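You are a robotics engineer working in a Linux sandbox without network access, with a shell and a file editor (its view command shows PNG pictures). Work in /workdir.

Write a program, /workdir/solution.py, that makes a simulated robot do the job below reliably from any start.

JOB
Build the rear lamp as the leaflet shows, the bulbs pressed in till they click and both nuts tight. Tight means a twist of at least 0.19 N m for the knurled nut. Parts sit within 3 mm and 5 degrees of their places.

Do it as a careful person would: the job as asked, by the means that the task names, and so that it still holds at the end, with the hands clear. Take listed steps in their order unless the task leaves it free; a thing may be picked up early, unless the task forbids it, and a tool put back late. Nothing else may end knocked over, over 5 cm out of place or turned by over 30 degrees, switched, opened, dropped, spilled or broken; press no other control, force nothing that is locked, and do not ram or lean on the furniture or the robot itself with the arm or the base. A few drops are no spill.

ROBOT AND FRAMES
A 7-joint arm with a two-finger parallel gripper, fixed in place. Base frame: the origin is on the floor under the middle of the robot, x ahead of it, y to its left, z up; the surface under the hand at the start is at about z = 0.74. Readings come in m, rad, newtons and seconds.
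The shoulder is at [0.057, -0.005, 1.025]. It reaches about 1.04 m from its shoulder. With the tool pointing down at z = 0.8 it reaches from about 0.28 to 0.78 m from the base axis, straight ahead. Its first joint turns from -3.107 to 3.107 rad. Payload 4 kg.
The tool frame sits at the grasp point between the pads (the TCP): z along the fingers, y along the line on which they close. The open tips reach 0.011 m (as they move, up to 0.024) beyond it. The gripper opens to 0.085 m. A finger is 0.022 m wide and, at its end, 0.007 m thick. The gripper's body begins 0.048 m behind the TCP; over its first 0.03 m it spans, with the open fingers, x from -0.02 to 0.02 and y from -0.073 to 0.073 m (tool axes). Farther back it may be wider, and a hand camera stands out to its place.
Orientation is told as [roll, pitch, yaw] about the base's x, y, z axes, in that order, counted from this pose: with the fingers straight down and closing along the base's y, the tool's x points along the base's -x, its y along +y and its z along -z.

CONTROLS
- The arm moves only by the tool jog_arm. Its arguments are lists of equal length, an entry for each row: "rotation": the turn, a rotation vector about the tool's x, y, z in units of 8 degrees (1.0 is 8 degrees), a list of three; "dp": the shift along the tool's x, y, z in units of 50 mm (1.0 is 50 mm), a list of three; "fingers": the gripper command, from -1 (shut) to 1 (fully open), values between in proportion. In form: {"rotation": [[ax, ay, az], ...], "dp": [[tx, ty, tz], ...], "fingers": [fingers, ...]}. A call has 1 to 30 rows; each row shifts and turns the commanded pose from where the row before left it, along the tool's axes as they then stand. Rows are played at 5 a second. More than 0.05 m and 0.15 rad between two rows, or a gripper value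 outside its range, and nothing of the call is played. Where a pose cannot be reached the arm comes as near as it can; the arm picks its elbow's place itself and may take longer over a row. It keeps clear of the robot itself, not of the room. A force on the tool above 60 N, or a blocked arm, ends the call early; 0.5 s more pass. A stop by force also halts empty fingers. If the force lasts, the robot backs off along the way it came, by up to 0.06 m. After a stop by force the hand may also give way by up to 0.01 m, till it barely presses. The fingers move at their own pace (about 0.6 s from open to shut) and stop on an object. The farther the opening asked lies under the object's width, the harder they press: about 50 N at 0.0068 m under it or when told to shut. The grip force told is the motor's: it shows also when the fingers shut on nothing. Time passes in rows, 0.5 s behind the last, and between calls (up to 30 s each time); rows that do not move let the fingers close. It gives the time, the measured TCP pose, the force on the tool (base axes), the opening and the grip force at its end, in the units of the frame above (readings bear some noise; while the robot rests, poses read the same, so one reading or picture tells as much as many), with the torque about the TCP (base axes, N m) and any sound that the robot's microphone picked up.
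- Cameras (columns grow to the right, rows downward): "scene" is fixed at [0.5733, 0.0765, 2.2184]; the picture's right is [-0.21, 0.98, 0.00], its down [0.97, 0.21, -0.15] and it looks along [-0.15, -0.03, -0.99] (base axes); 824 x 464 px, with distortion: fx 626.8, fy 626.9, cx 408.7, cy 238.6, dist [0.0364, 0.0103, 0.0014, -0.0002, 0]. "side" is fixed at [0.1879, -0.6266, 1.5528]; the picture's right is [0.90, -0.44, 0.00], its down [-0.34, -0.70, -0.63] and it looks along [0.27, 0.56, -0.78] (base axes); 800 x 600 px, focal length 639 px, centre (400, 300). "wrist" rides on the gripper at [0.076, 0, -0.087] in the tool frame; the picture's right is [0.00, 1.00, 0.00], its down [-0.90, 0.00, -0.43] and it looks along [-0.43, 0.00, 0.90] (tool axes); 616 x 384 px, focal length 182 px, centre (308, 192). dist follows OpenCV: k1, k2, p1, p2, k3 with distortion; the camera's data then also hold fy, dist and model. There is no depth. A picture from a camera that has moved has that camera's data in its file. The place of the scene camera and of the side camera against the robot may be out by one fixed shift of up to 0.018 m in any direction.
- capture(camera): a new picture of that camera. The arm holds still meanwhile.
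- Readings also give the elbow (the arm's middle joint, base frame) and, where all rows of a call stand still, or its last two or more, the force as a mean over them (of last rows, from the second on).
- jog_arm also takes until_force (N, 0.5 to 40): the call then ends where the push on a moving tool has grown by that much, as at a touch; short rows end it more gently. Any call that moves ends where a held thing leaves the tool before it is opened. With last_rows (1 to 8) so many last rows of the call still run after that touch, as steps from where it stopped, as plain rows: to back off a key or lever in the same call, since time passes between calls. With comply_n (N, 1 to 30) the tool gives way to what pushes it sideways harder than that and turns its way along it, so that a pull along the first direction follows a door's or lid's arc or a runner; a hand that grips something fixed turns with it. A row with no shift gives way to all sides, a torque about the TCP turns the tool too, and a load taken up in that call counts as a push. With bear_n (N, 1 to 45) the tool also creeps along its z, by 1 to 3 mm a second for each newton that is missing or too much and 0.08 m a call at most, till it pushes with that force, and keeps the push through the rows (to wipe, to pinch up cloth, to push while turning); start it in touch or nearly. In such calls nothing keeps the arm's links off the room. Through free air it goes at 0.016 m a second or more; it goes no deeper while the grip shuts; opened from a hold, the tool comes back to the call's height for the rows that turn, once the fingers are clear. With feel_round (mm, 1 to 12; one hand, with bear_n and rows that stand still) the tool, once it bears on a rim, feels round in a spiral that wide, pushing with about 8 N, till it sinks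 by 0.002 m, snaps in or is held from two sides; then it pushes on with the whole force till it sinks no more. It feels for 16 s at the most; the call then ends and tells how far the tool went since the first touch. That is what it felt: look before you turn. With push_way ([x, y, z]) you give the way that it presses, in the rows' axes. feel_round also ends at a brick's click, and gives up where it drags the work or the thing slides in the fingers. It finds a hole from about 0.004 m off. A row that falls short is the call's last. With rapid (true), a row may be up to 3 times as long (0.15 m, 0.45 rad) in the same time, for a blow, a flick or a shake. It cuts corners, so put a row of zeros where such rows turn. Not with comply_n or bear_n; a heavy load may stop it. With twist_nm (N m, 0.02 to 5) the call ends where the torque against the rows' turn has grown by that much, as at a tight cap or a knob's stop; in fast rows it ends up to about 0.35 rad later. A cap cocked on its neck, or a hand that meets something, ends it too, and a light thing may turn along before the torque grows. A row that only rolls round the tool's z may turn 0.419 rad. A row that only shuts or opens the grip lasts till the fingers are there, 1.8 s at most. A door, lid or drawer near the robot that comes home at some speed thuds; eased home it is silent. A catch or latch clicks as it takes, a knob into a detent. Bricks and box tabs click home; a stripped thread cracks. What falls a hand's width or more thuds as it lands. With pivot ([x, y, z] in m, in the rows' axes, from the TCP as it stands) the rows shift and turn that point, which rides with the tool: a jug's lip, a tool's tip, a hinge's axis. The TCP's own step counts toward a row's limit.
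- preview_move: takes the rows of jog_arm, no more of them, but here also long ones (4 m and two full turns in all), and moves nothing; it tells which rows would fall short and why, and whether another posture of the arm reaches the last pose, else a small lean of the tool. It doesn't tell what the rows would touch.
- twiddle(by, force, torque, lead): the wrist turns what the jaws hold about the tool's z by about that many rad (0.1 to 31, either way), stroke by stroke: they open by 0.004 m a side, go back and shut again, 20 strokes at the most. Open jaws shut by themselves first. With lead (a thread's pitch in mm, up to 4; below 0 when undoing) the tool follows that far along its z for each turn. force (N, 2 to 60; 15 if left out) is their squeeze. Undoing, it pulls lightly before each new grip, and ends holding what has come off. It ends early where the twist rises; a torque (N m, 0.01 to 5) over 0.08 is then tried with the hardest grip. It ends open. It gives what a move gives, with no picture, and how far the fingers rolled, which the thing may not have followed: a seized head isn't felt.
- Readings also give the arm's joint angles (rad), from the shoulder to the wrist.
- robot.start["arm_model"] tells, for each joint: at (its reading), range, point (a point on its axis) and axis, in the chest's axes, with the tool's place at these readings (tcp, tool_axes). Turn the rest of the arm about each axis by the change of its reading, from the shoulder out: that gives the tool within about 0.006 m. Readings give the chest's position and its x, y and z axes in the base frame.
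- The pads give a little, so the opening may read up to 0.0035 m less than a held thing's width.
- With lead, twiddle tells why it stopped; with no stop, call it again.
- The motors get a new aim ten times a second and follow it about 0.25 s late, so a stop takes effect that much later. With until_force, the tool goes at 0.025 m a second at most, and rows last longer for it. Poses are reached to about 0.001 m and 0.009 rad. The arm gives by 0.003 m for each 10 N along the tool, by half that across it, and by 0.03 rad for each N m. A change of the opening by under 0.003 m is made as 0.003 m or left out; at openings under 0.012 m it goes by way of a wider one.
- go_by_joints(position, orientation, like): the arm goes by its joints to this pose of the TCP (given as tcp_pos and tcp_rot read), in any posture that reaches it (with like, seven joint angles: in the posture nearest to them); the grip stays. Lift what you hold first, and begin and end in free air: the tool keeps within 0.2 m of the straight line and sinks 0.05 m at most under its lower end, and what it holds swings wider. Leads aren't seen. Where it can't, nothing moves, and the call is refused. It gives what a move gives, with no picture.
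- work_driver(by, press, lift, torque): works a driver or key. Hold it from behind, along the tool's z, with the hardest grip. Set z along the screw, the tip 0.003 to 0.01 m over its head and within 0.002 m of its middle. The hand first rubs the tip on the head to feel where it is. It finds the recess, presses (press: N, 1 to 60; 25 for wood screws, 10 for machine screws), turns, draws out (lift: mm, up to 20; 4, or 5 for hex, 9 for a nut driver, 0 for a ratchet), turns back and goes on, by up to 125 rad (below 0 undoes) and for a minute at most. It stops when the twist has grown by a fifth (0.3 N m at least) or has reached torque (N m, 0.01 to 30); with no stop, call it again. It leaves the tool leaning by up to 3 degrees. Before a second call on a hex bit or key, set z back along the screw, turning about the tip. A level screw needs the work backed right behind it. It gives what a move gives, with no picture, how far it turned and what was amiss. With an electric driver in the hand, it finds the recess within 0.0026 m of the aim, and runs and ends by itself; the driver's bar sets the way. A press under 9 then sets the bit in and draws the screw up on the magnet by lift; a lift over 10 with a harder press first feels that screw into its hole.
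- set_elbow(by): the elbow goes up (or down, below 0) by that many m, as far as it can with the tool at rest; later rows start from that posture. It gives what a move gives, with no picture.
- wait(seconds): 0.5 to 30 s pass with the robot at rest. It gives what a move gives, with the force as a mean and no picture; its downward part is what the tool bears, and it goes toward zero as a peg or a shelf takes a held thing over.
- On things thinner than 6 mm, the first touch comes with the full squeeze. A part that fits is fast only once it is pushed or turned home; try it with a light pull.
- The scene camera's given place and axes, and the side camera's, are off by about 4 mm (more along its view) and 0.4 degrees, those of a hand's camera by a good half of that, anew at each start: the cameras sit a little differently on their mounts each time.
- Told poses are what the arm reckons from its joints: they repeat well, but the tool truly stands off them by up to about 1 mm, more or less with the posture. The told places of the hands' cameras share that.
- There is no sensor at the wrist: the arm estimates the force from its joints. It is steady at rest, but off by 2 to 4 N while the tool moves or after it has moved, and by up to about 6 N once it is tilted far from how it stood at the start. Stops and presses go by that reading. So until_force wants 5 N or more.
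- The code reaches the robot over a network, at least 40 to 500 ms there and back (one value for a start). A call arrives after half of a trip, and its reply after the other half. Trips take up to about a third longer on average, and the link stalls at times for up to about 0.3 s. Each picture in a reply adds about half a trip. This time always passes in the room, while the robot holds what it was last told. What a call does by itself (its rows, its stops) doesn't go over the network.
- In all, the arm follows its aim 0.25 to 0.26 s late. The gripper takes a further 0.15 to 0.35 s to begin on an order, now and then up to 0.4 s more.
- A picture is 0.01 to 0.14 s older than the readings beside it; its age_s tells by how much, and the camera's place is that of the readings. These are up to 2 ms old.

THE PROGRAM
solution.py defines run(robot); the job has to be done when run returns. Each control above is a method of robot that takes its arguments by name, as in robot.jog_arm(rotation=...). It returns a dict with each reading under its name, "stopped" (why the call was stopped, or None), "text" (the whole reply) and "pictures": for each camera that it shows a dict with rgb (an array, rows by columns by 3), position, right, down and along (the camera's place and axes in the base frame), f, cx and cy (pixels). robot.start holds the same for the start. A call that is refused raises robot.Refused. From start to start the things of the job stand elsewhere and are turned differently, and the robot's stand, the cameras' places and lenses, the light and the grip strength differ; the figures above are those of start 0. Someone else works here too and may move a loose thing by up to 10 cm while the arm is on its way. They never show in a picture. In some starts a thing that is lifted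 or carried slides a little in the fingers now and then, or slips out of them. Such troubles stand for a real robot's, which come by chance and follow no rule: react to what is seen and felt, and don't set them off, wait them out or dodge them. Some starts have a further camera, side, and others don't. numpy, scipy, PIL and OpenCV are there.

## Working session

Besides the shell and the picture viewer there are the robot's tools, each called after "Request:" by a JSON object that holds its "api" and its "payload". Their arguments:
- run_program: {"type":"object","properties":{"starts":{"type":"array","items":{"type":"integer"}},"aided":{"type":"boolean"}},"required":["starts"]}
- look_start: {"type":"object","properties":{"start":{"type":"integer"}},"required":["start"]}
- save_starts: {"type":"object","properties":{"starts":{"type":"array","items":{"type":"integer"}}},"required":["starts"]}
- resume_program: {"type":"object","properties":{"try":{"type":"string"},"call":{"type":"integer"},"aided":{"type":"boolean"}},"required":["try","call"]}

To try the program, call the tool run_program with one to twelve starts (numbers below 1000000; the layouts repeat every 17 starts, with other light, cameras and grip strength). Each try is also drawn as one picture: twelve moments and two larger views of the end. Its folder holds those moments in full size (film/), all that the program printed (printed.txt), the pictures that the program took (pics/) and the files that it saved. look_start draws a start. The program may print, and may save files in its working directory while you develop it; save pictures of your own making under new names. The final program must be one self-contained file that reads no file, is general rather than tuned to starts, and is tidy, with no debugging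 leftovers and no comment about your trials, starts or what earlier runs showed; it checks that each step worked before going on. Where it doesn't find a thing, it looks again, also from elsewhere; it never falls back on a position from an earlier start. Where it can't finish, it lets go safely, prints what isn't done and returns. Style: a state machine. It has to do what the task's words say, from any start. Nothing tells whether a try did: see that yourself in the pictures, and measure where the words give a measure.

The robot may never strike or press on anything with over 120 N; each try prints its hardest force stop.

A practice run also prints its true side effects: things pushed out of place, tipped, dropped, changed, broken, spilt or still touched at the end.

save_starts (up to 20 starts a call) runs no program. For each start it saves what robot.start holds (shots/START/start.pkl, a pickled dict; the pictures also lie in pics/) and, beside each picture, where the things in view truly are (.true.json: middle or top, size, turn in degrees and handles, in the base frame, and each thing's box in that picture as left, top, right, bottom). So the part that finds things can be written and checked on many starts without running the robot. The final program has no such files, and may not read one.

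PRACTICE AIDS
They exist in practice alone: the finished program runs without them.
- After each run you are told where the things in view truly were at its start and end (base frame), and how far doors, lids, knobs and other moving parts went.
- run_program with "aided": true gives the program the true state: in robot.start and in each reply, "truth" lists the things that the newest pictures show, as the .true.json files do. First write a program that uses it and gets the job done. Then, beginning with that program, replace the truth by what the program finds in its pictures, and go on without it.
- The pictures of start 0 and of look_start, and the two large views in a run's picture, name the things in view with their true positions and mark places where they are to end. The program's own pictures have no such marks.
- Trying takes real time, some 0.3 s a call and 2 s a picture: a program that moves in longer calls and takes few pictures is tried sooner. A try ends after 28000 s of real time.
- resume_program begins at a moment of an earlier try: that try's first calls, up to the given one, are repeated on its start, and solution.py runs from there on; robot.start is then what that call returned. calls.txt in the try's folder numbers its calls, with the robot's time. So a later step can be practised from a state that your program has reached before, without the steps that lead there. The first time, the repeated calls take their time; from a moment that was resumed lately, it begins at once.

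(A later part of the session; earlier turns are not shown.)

View /workdir/runs/059_start305/film.png

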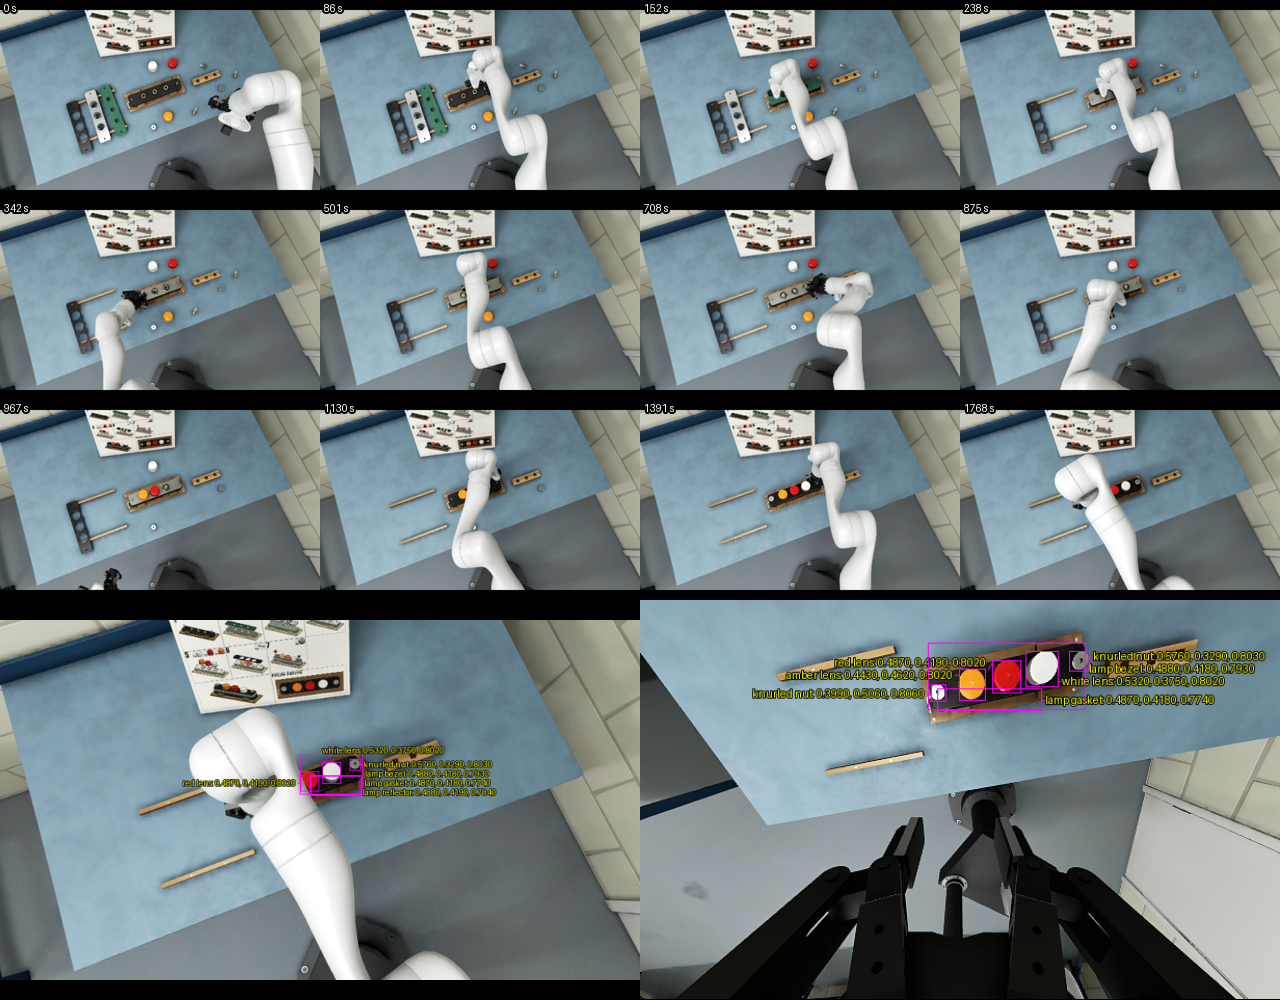

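```bash
cd /workdir && for d in runs/059_start* runs/046_start* runs/036_start*; do echo "$d: $(grep -E '^    gauge' $d/log.txt | awk '{printf "%s ", $2}') | $(grep -E '#[0-9]+ twiddle' $d/log.txt | sed -E 's/.*stop=(.)(.).*heard=[^ ]* +([0-9.]+)$/\2\3/' | tr '\n' ' ') | $(grep -E '^    nuts' $d/log.txt | sed -E 's/\(\[[^,]*, [^,]*, ([0-9.-]+)\], [^,]*, ([0-9]+)\)/\1/g; s/ +nuts//' | tr '\n' ' ')"; done | cut -c1-260
```

```text
runs/059_start131: 6.2 0.7 6.0 0.9  | '16.232 '12.566 '5.498 '16.232 '15.708 '1.1 t6.842 t10.175 t0.017 t3.683 t2.339 t1.274  |  [32.0, 31.0]  [31.0, 31.0]  [31.0, 31.0]  [31.0, 31.0]  [31.0, 31.0]  [31.0, 31.0] 
runs/059_start132: 6.1 0.7 5.8 0.8  | '15.708 '12.566 '5.463 '16.057 '15.708 t6.161 t7.348 t0.017 t3.351 t0.611 t0.035  |  [31.4, 32.4]  [31.4, 31.4]  [31.4, 31.4]  [31.4, 31.4]  [31.4, 31.4]  [31.4, 31.4] 
runs/059_start133: 5.8 0.4 5.6 0.9  | '16.232 '15.516 '16.232 '14.259 t8.36 t5.498 t0.14 t3.892 t0.175 t3.683  |  [31.0, 32.0]  [31.0, 31.0]  [31.0, 31.0]  [31.0, 31.0]  [31.0, 31.0]  [31.0, 31.0] 
runs/059_start134: 5.9 0.5 5.8 0.7  | '15.882 '15.708 '1.361 '15.882 '15.708 '0.733 t6.161 t5.358 t3.334 t0.297 t3.351 t3.334  |  [31.0, 32.0]  [31.0, 31.0]  [31.0, 31.0]  [31.0, 31.0]  [31.0, 31.0]  [31.0, 31.0] 
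runs/059_start135: 5.8 0.8 6.0 0.7  | '15.882 '15.533 '0.698 '15.708 '15.708 '1.955 t5.166 t4.695 t0.035 t0.175  |  [32.2, 31.2]  [31.2, 31.2]  [31.2, 31.2]  [31.2, 31.2] 
runs/059_start136: 5.7 0.9 6.0 0.8  | '16.232 '15.115 '16.232 '15.708 '1.292 t5.829 t5.323 t1.187 t3.683 t0.017 t0.192  |  [32.4, 31.4]  [31.4, 31.4]  [31.4, 31.4]  [31.4, 31.4]  [31.4, 31.4]  [31.4, 31.4] 
runs/059_start137: 6.2 0.8 6.0 0.9  | '15.882 '12.566 '5.917 '15.882 '12.566 '4.66 t6.074 t3.892 t0.017 t0.524  |  [32.2, 31.2]  [31.2, 31.2]  [31.2, 31.2]  [31.2, 31.2] 
runs/059_start138: 5.8 0.7 5.9 0.6  | '15.882 '15.533 '0.681 '15.708 '15.708 '1.309 t5.603 t4.922 t0.489 t3.159 t0.017 t3.142  |  [32.2, 31.2]  [32.2, 31.2]  [32.2, 31.2]  [31.2, 31.2]  [31.2, 31.2]  [31.2, 31.2] 
runs/059_start139: 6.0 0.4 6.0 0.7  | '16.057 '12.392 '5.166 '15.882 '15.708 '2.025 t4.887 t4.311 t3.543 t3.316 t9.599 t0.209  |  [32.2, 31.2]  [31.2, 31.2]  [31.2, 31.2]  [31.2, 31.2]  [31.2, 31.2]  [31.2, 31.2] 
runs/059_start140: 5.7 0.5 5.6 0.6  | '16.057 '12.566 '2.601 '16.057 '12.566 '1.972 t8.203 t6.074 t4.468 t0.017 t0.0 t0.017  |  [32.2, 31.2]  [31.2, 31.2]  [31.2, 31.2]  [31.2, 31.2]  [31.2, 31.2]  [31.2, 31.2] 
runs/059_start141: 5.6 0.7 5.4 0.9  | '15.708 '15.115 '15.708 '13.858 t9.756 '13.998 t0.367 t0.017 t0.192  |  [31.1, 33.1]  [31.1, 31.1]  [31.1, 31.1]  [31.1, 31.1] 
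runs/059_start305: 4.0 1.2 4.2 0.9  | '15.882 '4.817 '15.708 '6.248 '13.998 t6.266 t3.351 t0.017 t0.297  |  [31.3, 34.3]  [31.3, 34.3]  [31.3, 34.3]  [31.3, 34.3] 
runs/046_start1013: 6.0 0.7 5.8 0.9  | '15.359 '12.741 '4.957 '16.057 '15.708 t7.103 i3.089 t5.445 t2.601 '8.604 t4.136 t0.017  |  [32.4, 31.4]  [32.4, 31.4]  [32.4, 31.4]  [31.4, 31.4]  [31.4, 31.4]  [31.4, 31.4] 
runs/046_start1014: 5.6 0.7 5.8 0.7  | '16.057 '14.957 '16.057 '15.708 '0.506 t6.318 t6.65 t0.017 t0.384  |  [32.1, 31.1]  [31.1, 31.1]  [31.1, 31.1]  [31.1, 31.1] 
runs/046_start1015: 5.7 0.7 5.6 0.7  | '16.406 '14.783 '16.232 '12.566 '1.763 t7.924 t7.034 t0.017 t3.683 t0.367 t0.192  |  [31.3, 32.3]  [31.3, 31.3]  [31.3, 31.3]  [31.3, 31.3]  [31.3, 31.3]  [31.3, 31.3] 
runs/046_start1016: 5.8 0.9 5.9 0.7  | '15.708 '12.566 '3.665 '16.057 '15.708 '0.803 t5.969 i4.712 t0.017 t0.192  |  [31.3, 32.3]  [31.3, 31.3]  [31.3, 31.3]  [31.3, 31.3] 
runs/046_start1017: 6.1 0.5 5.7 0.7  | '16.232 '12.566 '5.201 '16.232 '12.566 '2.688 t9.948 t7.295 t6.842 t1.571 t0.035 t0.995  |  [31.2, 32.2]  [31.2, 31.2]  [31.2, 31.2]  [31.2, 31.2]  [31.2, 31.2]  [31.2, 31.2] 
runs/046_start1018: 5.6 0.8 5.5 0.8  | '15.882 '14.678 '15.882 '14.05 t8.936 t5.411 t0.297 t0.559  |  [31.3, 33.3]  [31.3, 32.3]  [31.3, 32.3]  [31.3, 31.3] 
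runs/046_start1019: 5.8 0.8 5.7 0.7  | '15.708 '12.566 '3.508 '15.708 '15.446 t7.4 i4.154 t1.92 t10.455 t0.017 t0.506  |  [32.2, 31.2]  [32.2, 31.2]  [32.2, 31.2]  [31.2, 31.2]  [31.2, 31.2]  [31.2, 31.2] 
runs/046_start1020: 5.4 0.7 5.3 0.7  | '16.232 '13.596 '16.232 '12.968 t9.285 t6.842 t1.344 t0.628 t1.344 t0.035  |  [31.1, 33.1]  [31.1, 32.1]  [31.1, 32.1]  [31.1, 31.1]  [31.1, 31.1]  [31.1, 31.1] 
runs/046_start1021: 5.6 0.9 5.8 0.8  | '15.882 '14.835 '15.882 '15.708 t7.365 t5.934 t0.367 t0.471  |  [33.0, 31.0]  [31.0, 31.0]  [31.0, 31.0]  [31.0, 31.0] 
runs/046_start1022: 5.0 0.5 4.8 0.8  | '15.708 '11.537 '15.708 '10.28 t13.561 '7.383 t0.471 t0.017 t0.017  |  [33.2, 31.2]  [32.2, 31.2]  [32.2, 31.2]  [32.2, 31.2] 
runs/046_start1023: 5.4 0.9 5.5 0.7  | '15.882 '13.614 '15.882 '14.242 t8.936 t6.667 t0.017 t3.316 t0.035 t0.14  |  [32.9, 30.9]  [31.9, 30.9]  [31.9, 30.9]  [30.9, 30.9]  [30.9, 30.9]  [30.9, 30.9] 
runs/046_start1024: 5.9 0.6 5.7 0.8  | '16.057 '15.708 '0.82 '16.057 '15.272 t7.295 t4.259 t0.035 t0.384  |  [31.2, 32.2]  [31.2, 32.2]  [31.2, 32.2]  [31.2, 31.2] 
runs/036_start107: 5.8 1.0 5.8 0.9  | '15.533 '15.708 '0.559 '15.708 '15.708 t6.964 t4.241 t0.017 t3.351 t0.995 t1.344  |  [32.1, 31.1]  [31.1, 31.1]  [31.1, 31.1]  [31.1, 31.1]  [31.1, 31.1]  [31.1, 31.1] 
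runs/036_start108: 5.9 1.0 5.9 0.7  | '15.882 '12.566 '4.014 '15.882 '15.708 '0.873 t5.777 t3.543 t0.017 t3.752 t0.017 t0.017  |  [31.2, 32.2]  [31.2, 32.2]  [31.2, 32.2]  [31.2, 31.2]  [31.2, 31.2]  [31.2, 31.2] 
runs/036_start109: 6.0 0.8 6.0 0.8  | '15.882 '12.566 '4.538 '15.882 '15.708 '1.396 t5.323 t4.433 t0.14 t1.361 t0.017 t0.017  |  [32.0, 31.0]  [31.0, 31.0]  [31.0, 31.0]  [31.0, 31.0]  [31.0, 31.0]  [31.0, 31.0] 
runs/036_start110: 6.1 0.6 5.7 0.9  | '15.708 '15.533 '2.705 '16.057 '15.376 t7.33 t3.089 t3.508 t2.985 t0.017 t0.035  |  [31.1, 32.1]  [31.1, 31.1]  [31.1, 31.1]  [31.1, 31.1]  [31.1, 31.1]  [31.1, 31.1] 
runs/036_start111: 5.6 0.8 5.6 0.5  | '16.232 '14.504 '16.232 '14.504 t7.924 t6.824 t1.501 t0.035 t6.807 t0.175  |  [31.3, 33.3]  [31.3, 31.3]  [31.3, 31.3]  [31.3, 31.3]  [31.3, 31.3]  [31.3, 31.3] 
runs/036_start112: 5.9 0.7 5.8 0.7  | '15.533 '15.708 '1.449 '16.057 '12.566 '3.438 t6.842 t9.46 '5.672 t7.348 t0.017 t4.695 t0.192  |  [32.2, 31.2]  [31.2, 31.2]  [31.2, 31.2]  [31.2, 31.2]  [31.2, 31.2]  [31.2, 31.2] 
runs/036_start113: 5.8 0.9 5.7 0.7  | '16.057 '15.708 '16.057 '15.551 t6.178 i3.648 t0.035 t0.838  |  [32.3, 31.3]  [32.3, 31.3]  [32.3, 31.3]  [31.3, 31.3] 
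runs/036_start114: 5.7 0.9 5.8 0.6  | '16.232 '15.499 '16.232 '15.708 t7.278 t4.869 t0.017 t0.192  |  [30.9, 31.9]  [30.9, 30.9]  [30.9, 30.9]  [30.9, 30.9] 
runs/036_start115: 5.9 0.5 5.7 0.7  | '15.708 '15.708 '0.942 '16.057 '12.566 '2.478 t7.4 t4.276 t3.491 t0.192 t0.017 t0.297  |  [32.2, 31.2]  [32.2, 31.2]  [32.2, 31.2]  [32.2, 31.2]  [32.2, 31.2]  [31.2, 31.2] 
runs/036_start116: 5.9 0.7 5.8 0.6  | '16.406 '15.533 '16.232 '12.566 '2.932 '13.998 t0.297 '9.687 '4.311 t2.513 '13.09 '0.908 t0.297 t4.974 '7.994 '6.004 t0.297 t7.819  |  [31.2, 32.2]  [31.2, 31.2]  [31.2, 31.2]  [31.2, 31.2]  [31.2, 31.2]  [31.2, 31.2] 
runs/036_start117: 5.7 0.7 5.7 0.7  | '15.882 '15.708 '15.882 '15.708 t7.121 i3.875 t3.56 t7.487 t3.56 t0.297  |  [31.0, 32.0]  [31.0, 32.0]  [31.0, 32.0]  [31.0, 31.0]  [31.0, 31.0]  [31.0, 31.0] 
runs/036_start200: 5.8 0.5 5.9 0.2  | '15.708 '15.708 '0.785 '16.057 '15.708 '1.082 t5.515 t6.301 t0.192 t0.035  |  [32.2, 31.2]  [31.2, 31.2]  [31.2, 31.2]  [31.2, 31.2] 
```

```bash
cd /workdir && python shots.py 59.305 "[123,132,141,143,144,146]" "(158,60,458,300)" 2 3 2>&1 | tail -3; cat src/40_parts.py | sed -n 1,140p
```

```text
    sheet('v/a.png',[draw(V[i],None,sc,crop) for i in idx],cols,[f'{i} {V[i].tag}' for i in idx])
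                          ~^^^
IndexError: list index out of range
# ---------------------------------------------------------------- the kit
# Each part's frame sits in the middle of its underside, z up; a plate's x runs along it.
# The housing's frame sits in the middle of its top face, x towards the amber end.

PITCH, STUD_X, STUD_R, STUD_TOP = 0.062, 0.125, 0.003, 0.036
SOCKET_TOP, HOUSING_TOP = 0.014, 0.032
PLATE_HALF = vec(0.14, 0.029)
LENS_R, LENS_BORE, LENS_TOP, FLANGE_R, FLANGE_TOP = 0.023, 0.0208, 0.032, 0.0265, 0.003
NUT_R, NUT_TOP, COLLAR_R, NUT_COLLAR = 0.013, 0.017, 0.0075, 0.0065
CAP_R, CAP_TOP, GLASS_R, BULB_TOP = 0.0072, 0.018, 0.009, 0.038
BULB_LIES = math.radians(85)
SOCKETS, STUDS = (PITCH, 0.0, -PITCH), (STUD_X, -STUD_X)
LAMP_HALF, LAMP_TOP, RAIL_TOP = vec(0.1428, 0.0318), SOCKET_TOP + LENS_TOP, 0.014
PAD_DEPTH, FINGER_HALF = 0.007, 0.011
STIFF = 1e-5
LAMP_BODY = box_corners(*[(-h, h) for h in LAMP_HALF], (-0.02, SOCKET_TOP))
JIG_BOARD = box_corners((-0.1594, 0.1594), (-0.0515, 0.0515), (-HOUSING_TOP, -0.0215))


def rounded_rectangle(half, corner, z):
    """The rim of a plate: points, tangents and outward normals."""
    points, normals = [], []
    for side in (1, -1):
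        for x in np.linspace(-1, 1, 45) * (half[0] - corner):
            points.append((x, side * half[1], z))
            normals.append((0, side, 0))
        for y in np.linspace(-1, 1, 8) * (half[1] - corner):
            points.append((side * half[0], y, z))
            normals.append((side, 0, 0))
        for angle in (0.3, 0.8, 1.3, -0.3, -0.8, -1.3):
            out = heading(angle) * (side, 1, 1)
            points.append(vec(*((half - corner) * np.sign(out[:2])), z) + corner * out)
            normals.append(out)
    return np.array(points), np.cross(UP, normals), np.array(normals, float)


def lathe(profile, centre=(0, 0, 0)):
    """Points on a turned body, from its (radius, height) profile."""
    return np.vstack([ring(vec(*centre) + UP * z, radius, 48)[0] for radius, z in profile])


def outline(body, eye, count):
    """The outline of a convex body as seen from the eye."""
    look = turn(swing(UP, unit(body.mean(0) - eye)))
    local = (body - eye) @ look
    image = (1000 * local[:, :2] / local[:, 2:]).astype(np.float32)
    corners = cv2.convexHull(image, returnPoints=False).ravel()
    corners = np.r_[corners, corners[0]]
    ends = np.r_[0, np.cumsum(np.linalg.norm(np.diff(image[corners], axis=0), axis=1))]
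    at = (np.arange(count) + 0.5) * ends[-1] / count
    piece = np.searchsorted(ends, at) - 1
    steps = np.diff(body[corners], axis=0)[piece]
    part = (at - ends[piece]) / (ends[piece + 1] - ends[piece])
    return body[corners][piece] + steps * part[:, None], steps / np.linalg.norm(steps, axis=1, keepdims=True)


def clean_rim(rim, eye):
    """The stretches of a top rim that hide their wall, so that they make one edge only."""
    sight = eye - rim[0]
    return only(rim, np.einsum("ij,ij->i", sight, rim[2]) < 0.04 * np.linalg.norm(sight, axis=1))


def hole(centre, radius, count):
    points, tangents, out = ring(centre, radius, count)
    return points, tangents, -out


def housing_edges(eye, covered=0.0):
    """What shows of the housing while the plates on it reach up to that height."""
    pieces = [flanks((x, 0, 0), STUD_R, covered + 0.004, STUD_TOP - 0.003, eye, 8) for x in STUDS]
    pieces = [only(piece, np.full(16, norm(flat(eye) - (x, 0, 0)) > 0.3 * eye[2])) for piece, x in zip(pieces, STUDS)]
    if covered <= SOCKET_TOP:
        pieces += [hole((x, 0, SOCKET_TOP), 0.0075, 24) for x in SOCKETS]
    if covered < SOCKET_TOP:
        pieces += [clean_rim(ring((x, 0, SOCKET_TOP), 0.0107, 24), eye) for x in SOCKETS]
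    if covered == 0:
        pieces.append(clean_rim(rounded_rectangle(LAMP_HALF, 0.0144, 0.0), eye))
    return Edges(*pieces)


def jig_edges(eye):
    return Edges(outline(JIG_BOARD, eye, 160), vivid=True)


def pad_edges(width):
    """The edges of the pads' inner faces, in the tool frame."""
    tip = tip_reach(width)
    ends = [(x, side * width / 2, tip) for side in (1, -1) for x in np.linspace(-0.008, 0.006, 8)]
    backs = [(-0.0107, side * width / 2, tip - z) for side in (1, -1) for z in np.linspace(0.004, 0.03, 12)]
    return Edges((np.array(ends), np.tile([1.0, 0, 0], (len(ends), 1))), (np.array(backs), np.tile(UP, (len(backs), 1))))


def fit_pose(sights, guess, sigma, reaches=(6, 3, 1.5, 1.5)):
    """Refines a pose from (view, model) pairs; sigma tells how far it may shift and turn in its own axes."""
    fit = fit_edges([(view, model, lambda x: (guess.nudged(x), None)) for view, model in sights], sigma, reaches)
    return guess.nudged(fit.x), fit


def calibrate(views, mount, housing):
    """Finds the hand camera's true seat and the housing together, from the housing, its jig and the open fingers."""
    def seat(x):
        return Pose(mount.true.p + x[:3], turn(x[3:6]) @ mount.true.R)

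    def housing_at(x):
        return housing.nudged(vec(*x[6:9], 0, 0, x[9]))

    def items_of(view):
        def on_housing(x):
            return housing_at(x), view.tool @ seat(x)

        return [(view, housing_edges, on_housing), (view.masked([housing(LAMP_BODY)]), jig_edges, on_housing),
                (view.masked([], afresh=True), lambda eye: pad_edges(view.width), lambda x: (view.tool, view.tool @ seat(x)))]

    fit = fit_edges([item for view in views for item in items_of(view)],
                    [0.004] * 3 + [0.007] * 3 + [0.006, 0.006, 0.0002, 0.04], (8, 6, 4, 2, 1.5, 1.5))
    return seat(fit.x), housing_at(fit.x), fit


class Grasp:
    """A way to take a part: the pads close on the anchor, with the finger tips no lower than the floor.

    From a direct grasp the part can be fitted; from the others it is first laid down elsewhere, and from one
    that rights it a part that lies on its side can be stood up. A grasp of no width is a hook: the closed
    fingers go into a window of the part, to draw it to a better place.
    """

    def __init__(self, anchor, floor, yaw, pitch, width, gap, cost, direct=False, rights=False, roll=0.0):
        R = tool_axes(yaw, pitch, roll)
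        tip = anchor + PAD_DEPTH * R[:, 2]
        tip[2] = max(tip[2], floor + FINGER_HALF * abs(math.sin(pitch)))
        self.tool = Pose(tip - tip_reach(width) * R[:, 2], R)
        self.width, self.opening, self.cost, self.direct, self.rights = width, width + 2 * gap, cost, direct, rights


def attitudes(middle, tilts, yaws=FULL_TURN):
    """Poses with the part's point at that height in the origin, and its axis tilted every way."""
    return [Pose(R=turn(UP * yaw) @ turn([0, tilt, 0])) @ Pose(UP * -middle) for tilt in tilts for yaw in yaws]


def on_end(middle, step):
```

```bash
cd /workdir && for d in runs/059_start305 runs/046_start1022 runs/046_start1020 runs/059_start131 runs/059_start137; do echo "== $d"; grep -E '^    lamp' $d/log.txt | tail -1 | cut -c1-200; awk '/^\[/{f=($1=="[press]"||$1=="[gauge]")} f' $d/log.txt | grep -E "touch|^    gauge" | cut -c1-150; done
```

```text
== runs/059_start305
    lamp [0.4869 0.4178 0.7717] 2.3592 leaflet [0.6981 0.5701 0.74  ] 0.58 mount [-3.7  0.1  0.1] [ 0.9 -2.6 -6.4]
      #166 jog_arm t=369 p=[0.4421, 0.4621, 0.8339] F=[1.0, -0.8, 0.7] T=[0.03, 0.21, 0.05] w=0.0000/39 stop='touch' heard=None 
      #236 jog_arm t=505 p=[0.4875, 0.4185, 0.8338] F=[1.6, -1.4, -0.2] T=[0.27, 0.29, -0.04] w=0.0000/36 stop='touch' heard=None 
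      #364 jog_arm t=729 p=[0.5313, 0.3748, 0.8336] F=[0.8, 0.8, 2.1] T=[-0.04, 0.21, 0.13] w=0.0000/36 stop='touch' heard=None 
      #611 jog_arm t=1198 p=[0.3972, 0.5063, 0.8399] F=[0.3, -0.1, 0.8] T=[-0.03, 0.08, 0.08] w=0.0000/37 stop='touch' heard=None 
    gauge 4.0 true [([-466.8, 101.2, -55.2], 0), ([-0.5, -0.6, 5.8], 0)]
      #623 jog_arm t=1315 p=[0.3979, 0.5062, 0.8371] F=[0.2, -1.2, 1.3] T=[0.24, -0.04, 0.07] w=0.0000/39 stop='touch' heard=None 
    gauge 1.2 true [([-466.8, 101.2, -55.2], 0), ([-0.5, -0.6, 2.8], 0)]
      #663 jog_arm t=1391 p=[0.5747, 0.3299, 0.8401] F=[-1.0, -0.8, 1.8] T=[0.16, -0.14, 0.03] w=0.0000/39 stop='touch' heard=None 
    gauge 4.2 true [([-0.8, 0.1, 5.8], 0), ([249.5, -0.6, 2.8], 0)]
      #677 jog_arm t=1515 p=[0.5758, 0.329, 0.8368] F=[-0.1, 0.5, 4.0] T=[-0.11, -0.13, 0.01] w=0.0000/36 stop='touch' heard=None 
    gauge 0.9 true [([-0.8, 0.1, 2.8], 0), ([249.5, -0.6, 2.8], 0)]
== runs/046_start1022
    lamp [0.4523 0.4522 0.7718] 2.3537 leaflet [0.6245 0.6185 0.74  ] 0.78 mount [ 1.1 -0.8 -2.3] [ 2.  -3.1  1.6]
      #174 jog_arm t=307 p=[0.4087, 0.4966, 0.8348] F=[-0.1, -0.2, 2.7] T=[-0.07, 0.07, 0.16] w=0.0000/46 stop='touch' heard=None 
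      #225 jog_arm t=389 p=[0.4529, 0.4529, 0.8349] F=[-1.1, 0.4, 2.2] T=[-0.06, -0.25, 0.02] w=0.0000/40 stop='touch' heard=None 
      #300 jog_arm t=511 p=[0.4966, 0.4086, 0.8351] F=[0.1, 0.2, 2.5] T=[0.01, 0.05, -0.06] w=0.0000/41 stop='touch' heard=None 
      #520 jog_arm t=860 p=[0.3642, 0.5398, 0.841] F=[-1.0, -0.4, 2.8] T=[-0.08, 0.0, -0.03] w=0.0000/45 stop='touch' heard=None 
    gauge 5.0 true [([0.2, -0.1, 5.7], 0), ([-465.2, 80.8, -55.3], 0)]
      #535 jog_arm t=1007 p=[0.3636, 0.5398, 0.8365] F=[-0.8, -0.1, 2.7] T=[-0.12, -0.08, 0.04] w=0.0000/42 stop='touch' heard=None 
    gauge 0.5 true [([0.2, -0.1, 1.7], 0), ([-465.2, 80.8, -55.3], 0)]
      #570 jog_arm t=1066 p=[0.5407, 0.3631, 0.8408] F=[-0.8, 0.3, 2.1] T=[-0.24, -0.15, 0.11] w=0.0000/45 stop='touch' heard=None 
    gauge 4.8 true [([250.2, -0.1, 1.7], 0), ([-0.1, -0.7, 5.7], 0)]
      #585 jog_arm t=1208 p=[0.5397, 0.3637, 0.8368] F=[-1.0, 1.1, 1.8] T=[-0.24, 0.02, 0.08] w=0.0000/45 stop='touch' heard=None 
    gauge 0.8 true [([250.2, -0.1, 1.7], 0), ([-0.1, -0.7, 1.7], 0)]
== runs/046_start1020
    lamp [0.4893 0.0501 0.7719] 1.5692 leaflet [ 0.7243 -0.0253  0.74  ] 0.21 mount [ 0.7 -0.2 -1.6] [-4.4 -3.1  1.1]
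      #198 jog_arm t=318 p=[0.4897, 0.1126, 0.8354] F=[1.5, 0.0, 1.0] T=[0.18, 0.42, 0.05] w=0.0000/36 stop='touch' heard=None 
      #266 jog_arm t=419 p=[0.4891, 0.0502, 0.8355] F=[1.7, 1.5, 0.9] T=[-0.2, 0.37, 0.23] w=0.0000/34 stop='touch' heard=None 
      #311 jog_arm t=482 p=[0.4899, -0.0121, 0.8355] F=[0.8, 0.7, 0.5] T=[-0.06, 0.27, 0.08] w=0.0000/36 stop='touch' heard=None 
      #504 jog_arm t=754 p=[0.4888, 0.1759, 0.8415] F=[0.1, 0.0, 1.7] T=[0.03, 0.18, 0.08] w=0.0000/35 stop='touch' heard=None 
    gauge 5.4 true [([-314.9, -127.0, -55.4], 0), ([-0.1, -0.5, 5.6], 0)]
      #516 jog_arm t=906 p=[0.49, 0.1749, 0.8368] F=[0.5, 0.6, 1.3] T=[-0.1, 0.2, 0.11] w=0.0000/37 stop='touch' heard=None 
    gauge 0.7 true [([-314.9, -127.0, -55.4], 0), ([-0.1, -0.5, 1.6], 0)]
      #554 jog_arm t=967 p=[0.4891, -0.0746, 0.8414] F=[-0.1, -1.0, 0.5] T=[0.19, 0.26, -0.04] w=0.0000/35 stop='touch' heard=None 
    gauge 5.3 true [([-0.1, -0.9, 5.6], 0), ([249.9, -0.5, 1.6], 0)]
      #566 jog_arm t=1115 p=[0.4893, -0.0749, 0.8368] F=[0.0, -0.2, 0.6] T=[0.05, 0.18, 0.1] w=0.0000/37 stop='touch' heard=None 
    gauge 0.7 true [([-0.1, -0.9, 1.6], 0), ([249.9, -0.5, 1.6], 0)]
== runs/059_start131
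    lamp [ 0.4909 -0.0006  0.772 ] 1.5675 leaflet [0.7459 0.0436 0.74  ] -0.0 mount [ 0.  -0.4 -0.6] [-1.   1.1  4.7]
      #164 jog_arm t=334 p=[0.4915, 0.0615, 0.836] F=[0.3, 1.1, 1.2] T=[-0.08, -0.05, -0.06] w=0.0000/41 stop='touch' heard=None 
      #237 jog_arm t=460 p=[0.4911, -0.0007, 0.836] F=[2.3, 0.7, 3.1] T=[-0.03, 0.28, -0.1] w=0.0000/41 stop='touch' heard=None 
      #304 jog_arm t=578 p=[0.4903, -0.062, 0.8361] F=[1.0, -1.7, 1.5] T=[0.26, 0.07, -0.16] w=0.0000/41 stop='touch' heard=None 
      #503 jog_arm t=928 p=[0.4904, 0.124, 0.8423] F=[1.2, 0.5, 1.2] T=[-0.03, 0.03, 0.08] w=0.0000/41 stop='touch' heard=None 
    gauge 6.2 true [([0.6, 1.4, 5.5], 0), ([-527.8, -198.4, -55.5], 0)]
      #519 jog_arm t=1111 p=[0.4912, 0.1242, 0.8368] F=[-0.5, 0.9, 1.7] T=[0.05, -0.11, -0.04] w=0.0000/41 stop='touch' heard=None 
    gauge 0.7 true [([0.6, 1.4, 0.5], 0), ([-527.8, -198.4, -55.5], 0)]
      #587 jog_arm t=1227 p=[0.4906, -0.1259, 0.8421] F=[-0.1, 0.4, 1.4] T=[-0.04, -0.08, -0.03] w=0.0000/41 stop='touch' heard=None 
    gauge 6.0 true [([250.6, 1.4, 0.5], 0), ([0.6, 0.5, 5.5], 0)]
      #600 jog_arm t=1409 p=[0.4902, -0.125, 0.837] F=[-1.4, 0.7, 2.6] T=[-0.04, -0.34, -0.04] w=0.0000/41 stop='touch' heard=None 
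    gauge 0.9 true [([250.6, 1.4, 0.5], 0), ([0.6, 0.5, 0.5], 0)]
== runs/059_start137
    lamp [0.4525 0.3822 0.7718] 2.3581 leaflet [0.5639 0.6293 0.74  ] 0.72 mount [ 3.3  1.1 -5.1] [-1.5  2.6  0.8]
      #162 jog_arm t=317 p=[0.4082, 0.4268, 0.8361] F=[-0.7, -0.9, -0.1] T=[0.17, -0.09, -0.03] w=0.0000/44 stop='touch' heard=None 
      #205 jog_arm t=389 p=[0.453, 0.3825, 0.836] F=[-1.3, -0.1, 2.4] T=[0.19, -0.18, -0.05] w=0.0000/44 stop='touch' heard=None 
      #272 jog_arm t=507 p=[0.4966, 0.339, 0.8362] F=[-0.8, -1.0, 1.3] T=[0.25, -0.13, 0.08] w=0.0000/39 stop='touch' heard=None 
      #465 jog_arm t=827 p=[0.3635, 0.47, 0.8422] F=[-1.1, -2.9, 0.2] T=[0.62, -0.2, 0.13] w=0.0000/44 stop='touch' heard=None 
    gauge 6.2 true [([-0.3, 0.3, 5.7], 0), ([-186.8, 122.2, -55.3], 0)]
      #481 jog_arm t=1007 p=[0.3642, 0.471, 0.8368] F=[-0.9, -1.1, 1.2] T=[0.26, -0.08, -0.03] w=0.0000/43 stop='touch' heard=None 
    gauge 0.8 true [([-0.3, 0.3, 0.7], 0), ([-186.8, 122.2, -55.3], 0)]
      #521 jog_arm t=1072 p=[0.5402, 0.2941, 0.842] F=[-0.6, 0.7, -1.3] T=[0.03, -0.06, 0.14] w=0.0000/43 stop='touch' heard=None 
    gauge 6.0 true [([249.7, 0.3, 0.7], 0), ([-0.7, 0.7, 5.7], 0)]
      #537 jog_arm t=1250 p=[0.5405, 0.2946, 0.8369] F=[-0.3, -2.3, 0.6] T=[0.45, -0.08, 0.04] w=0.0000/43 stop='touch' heard=None 
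    gauge 0.9 true [([249.7, 0.3, 0.7], 0), ([-0.7, 0.7, 0.7], 0)]
```

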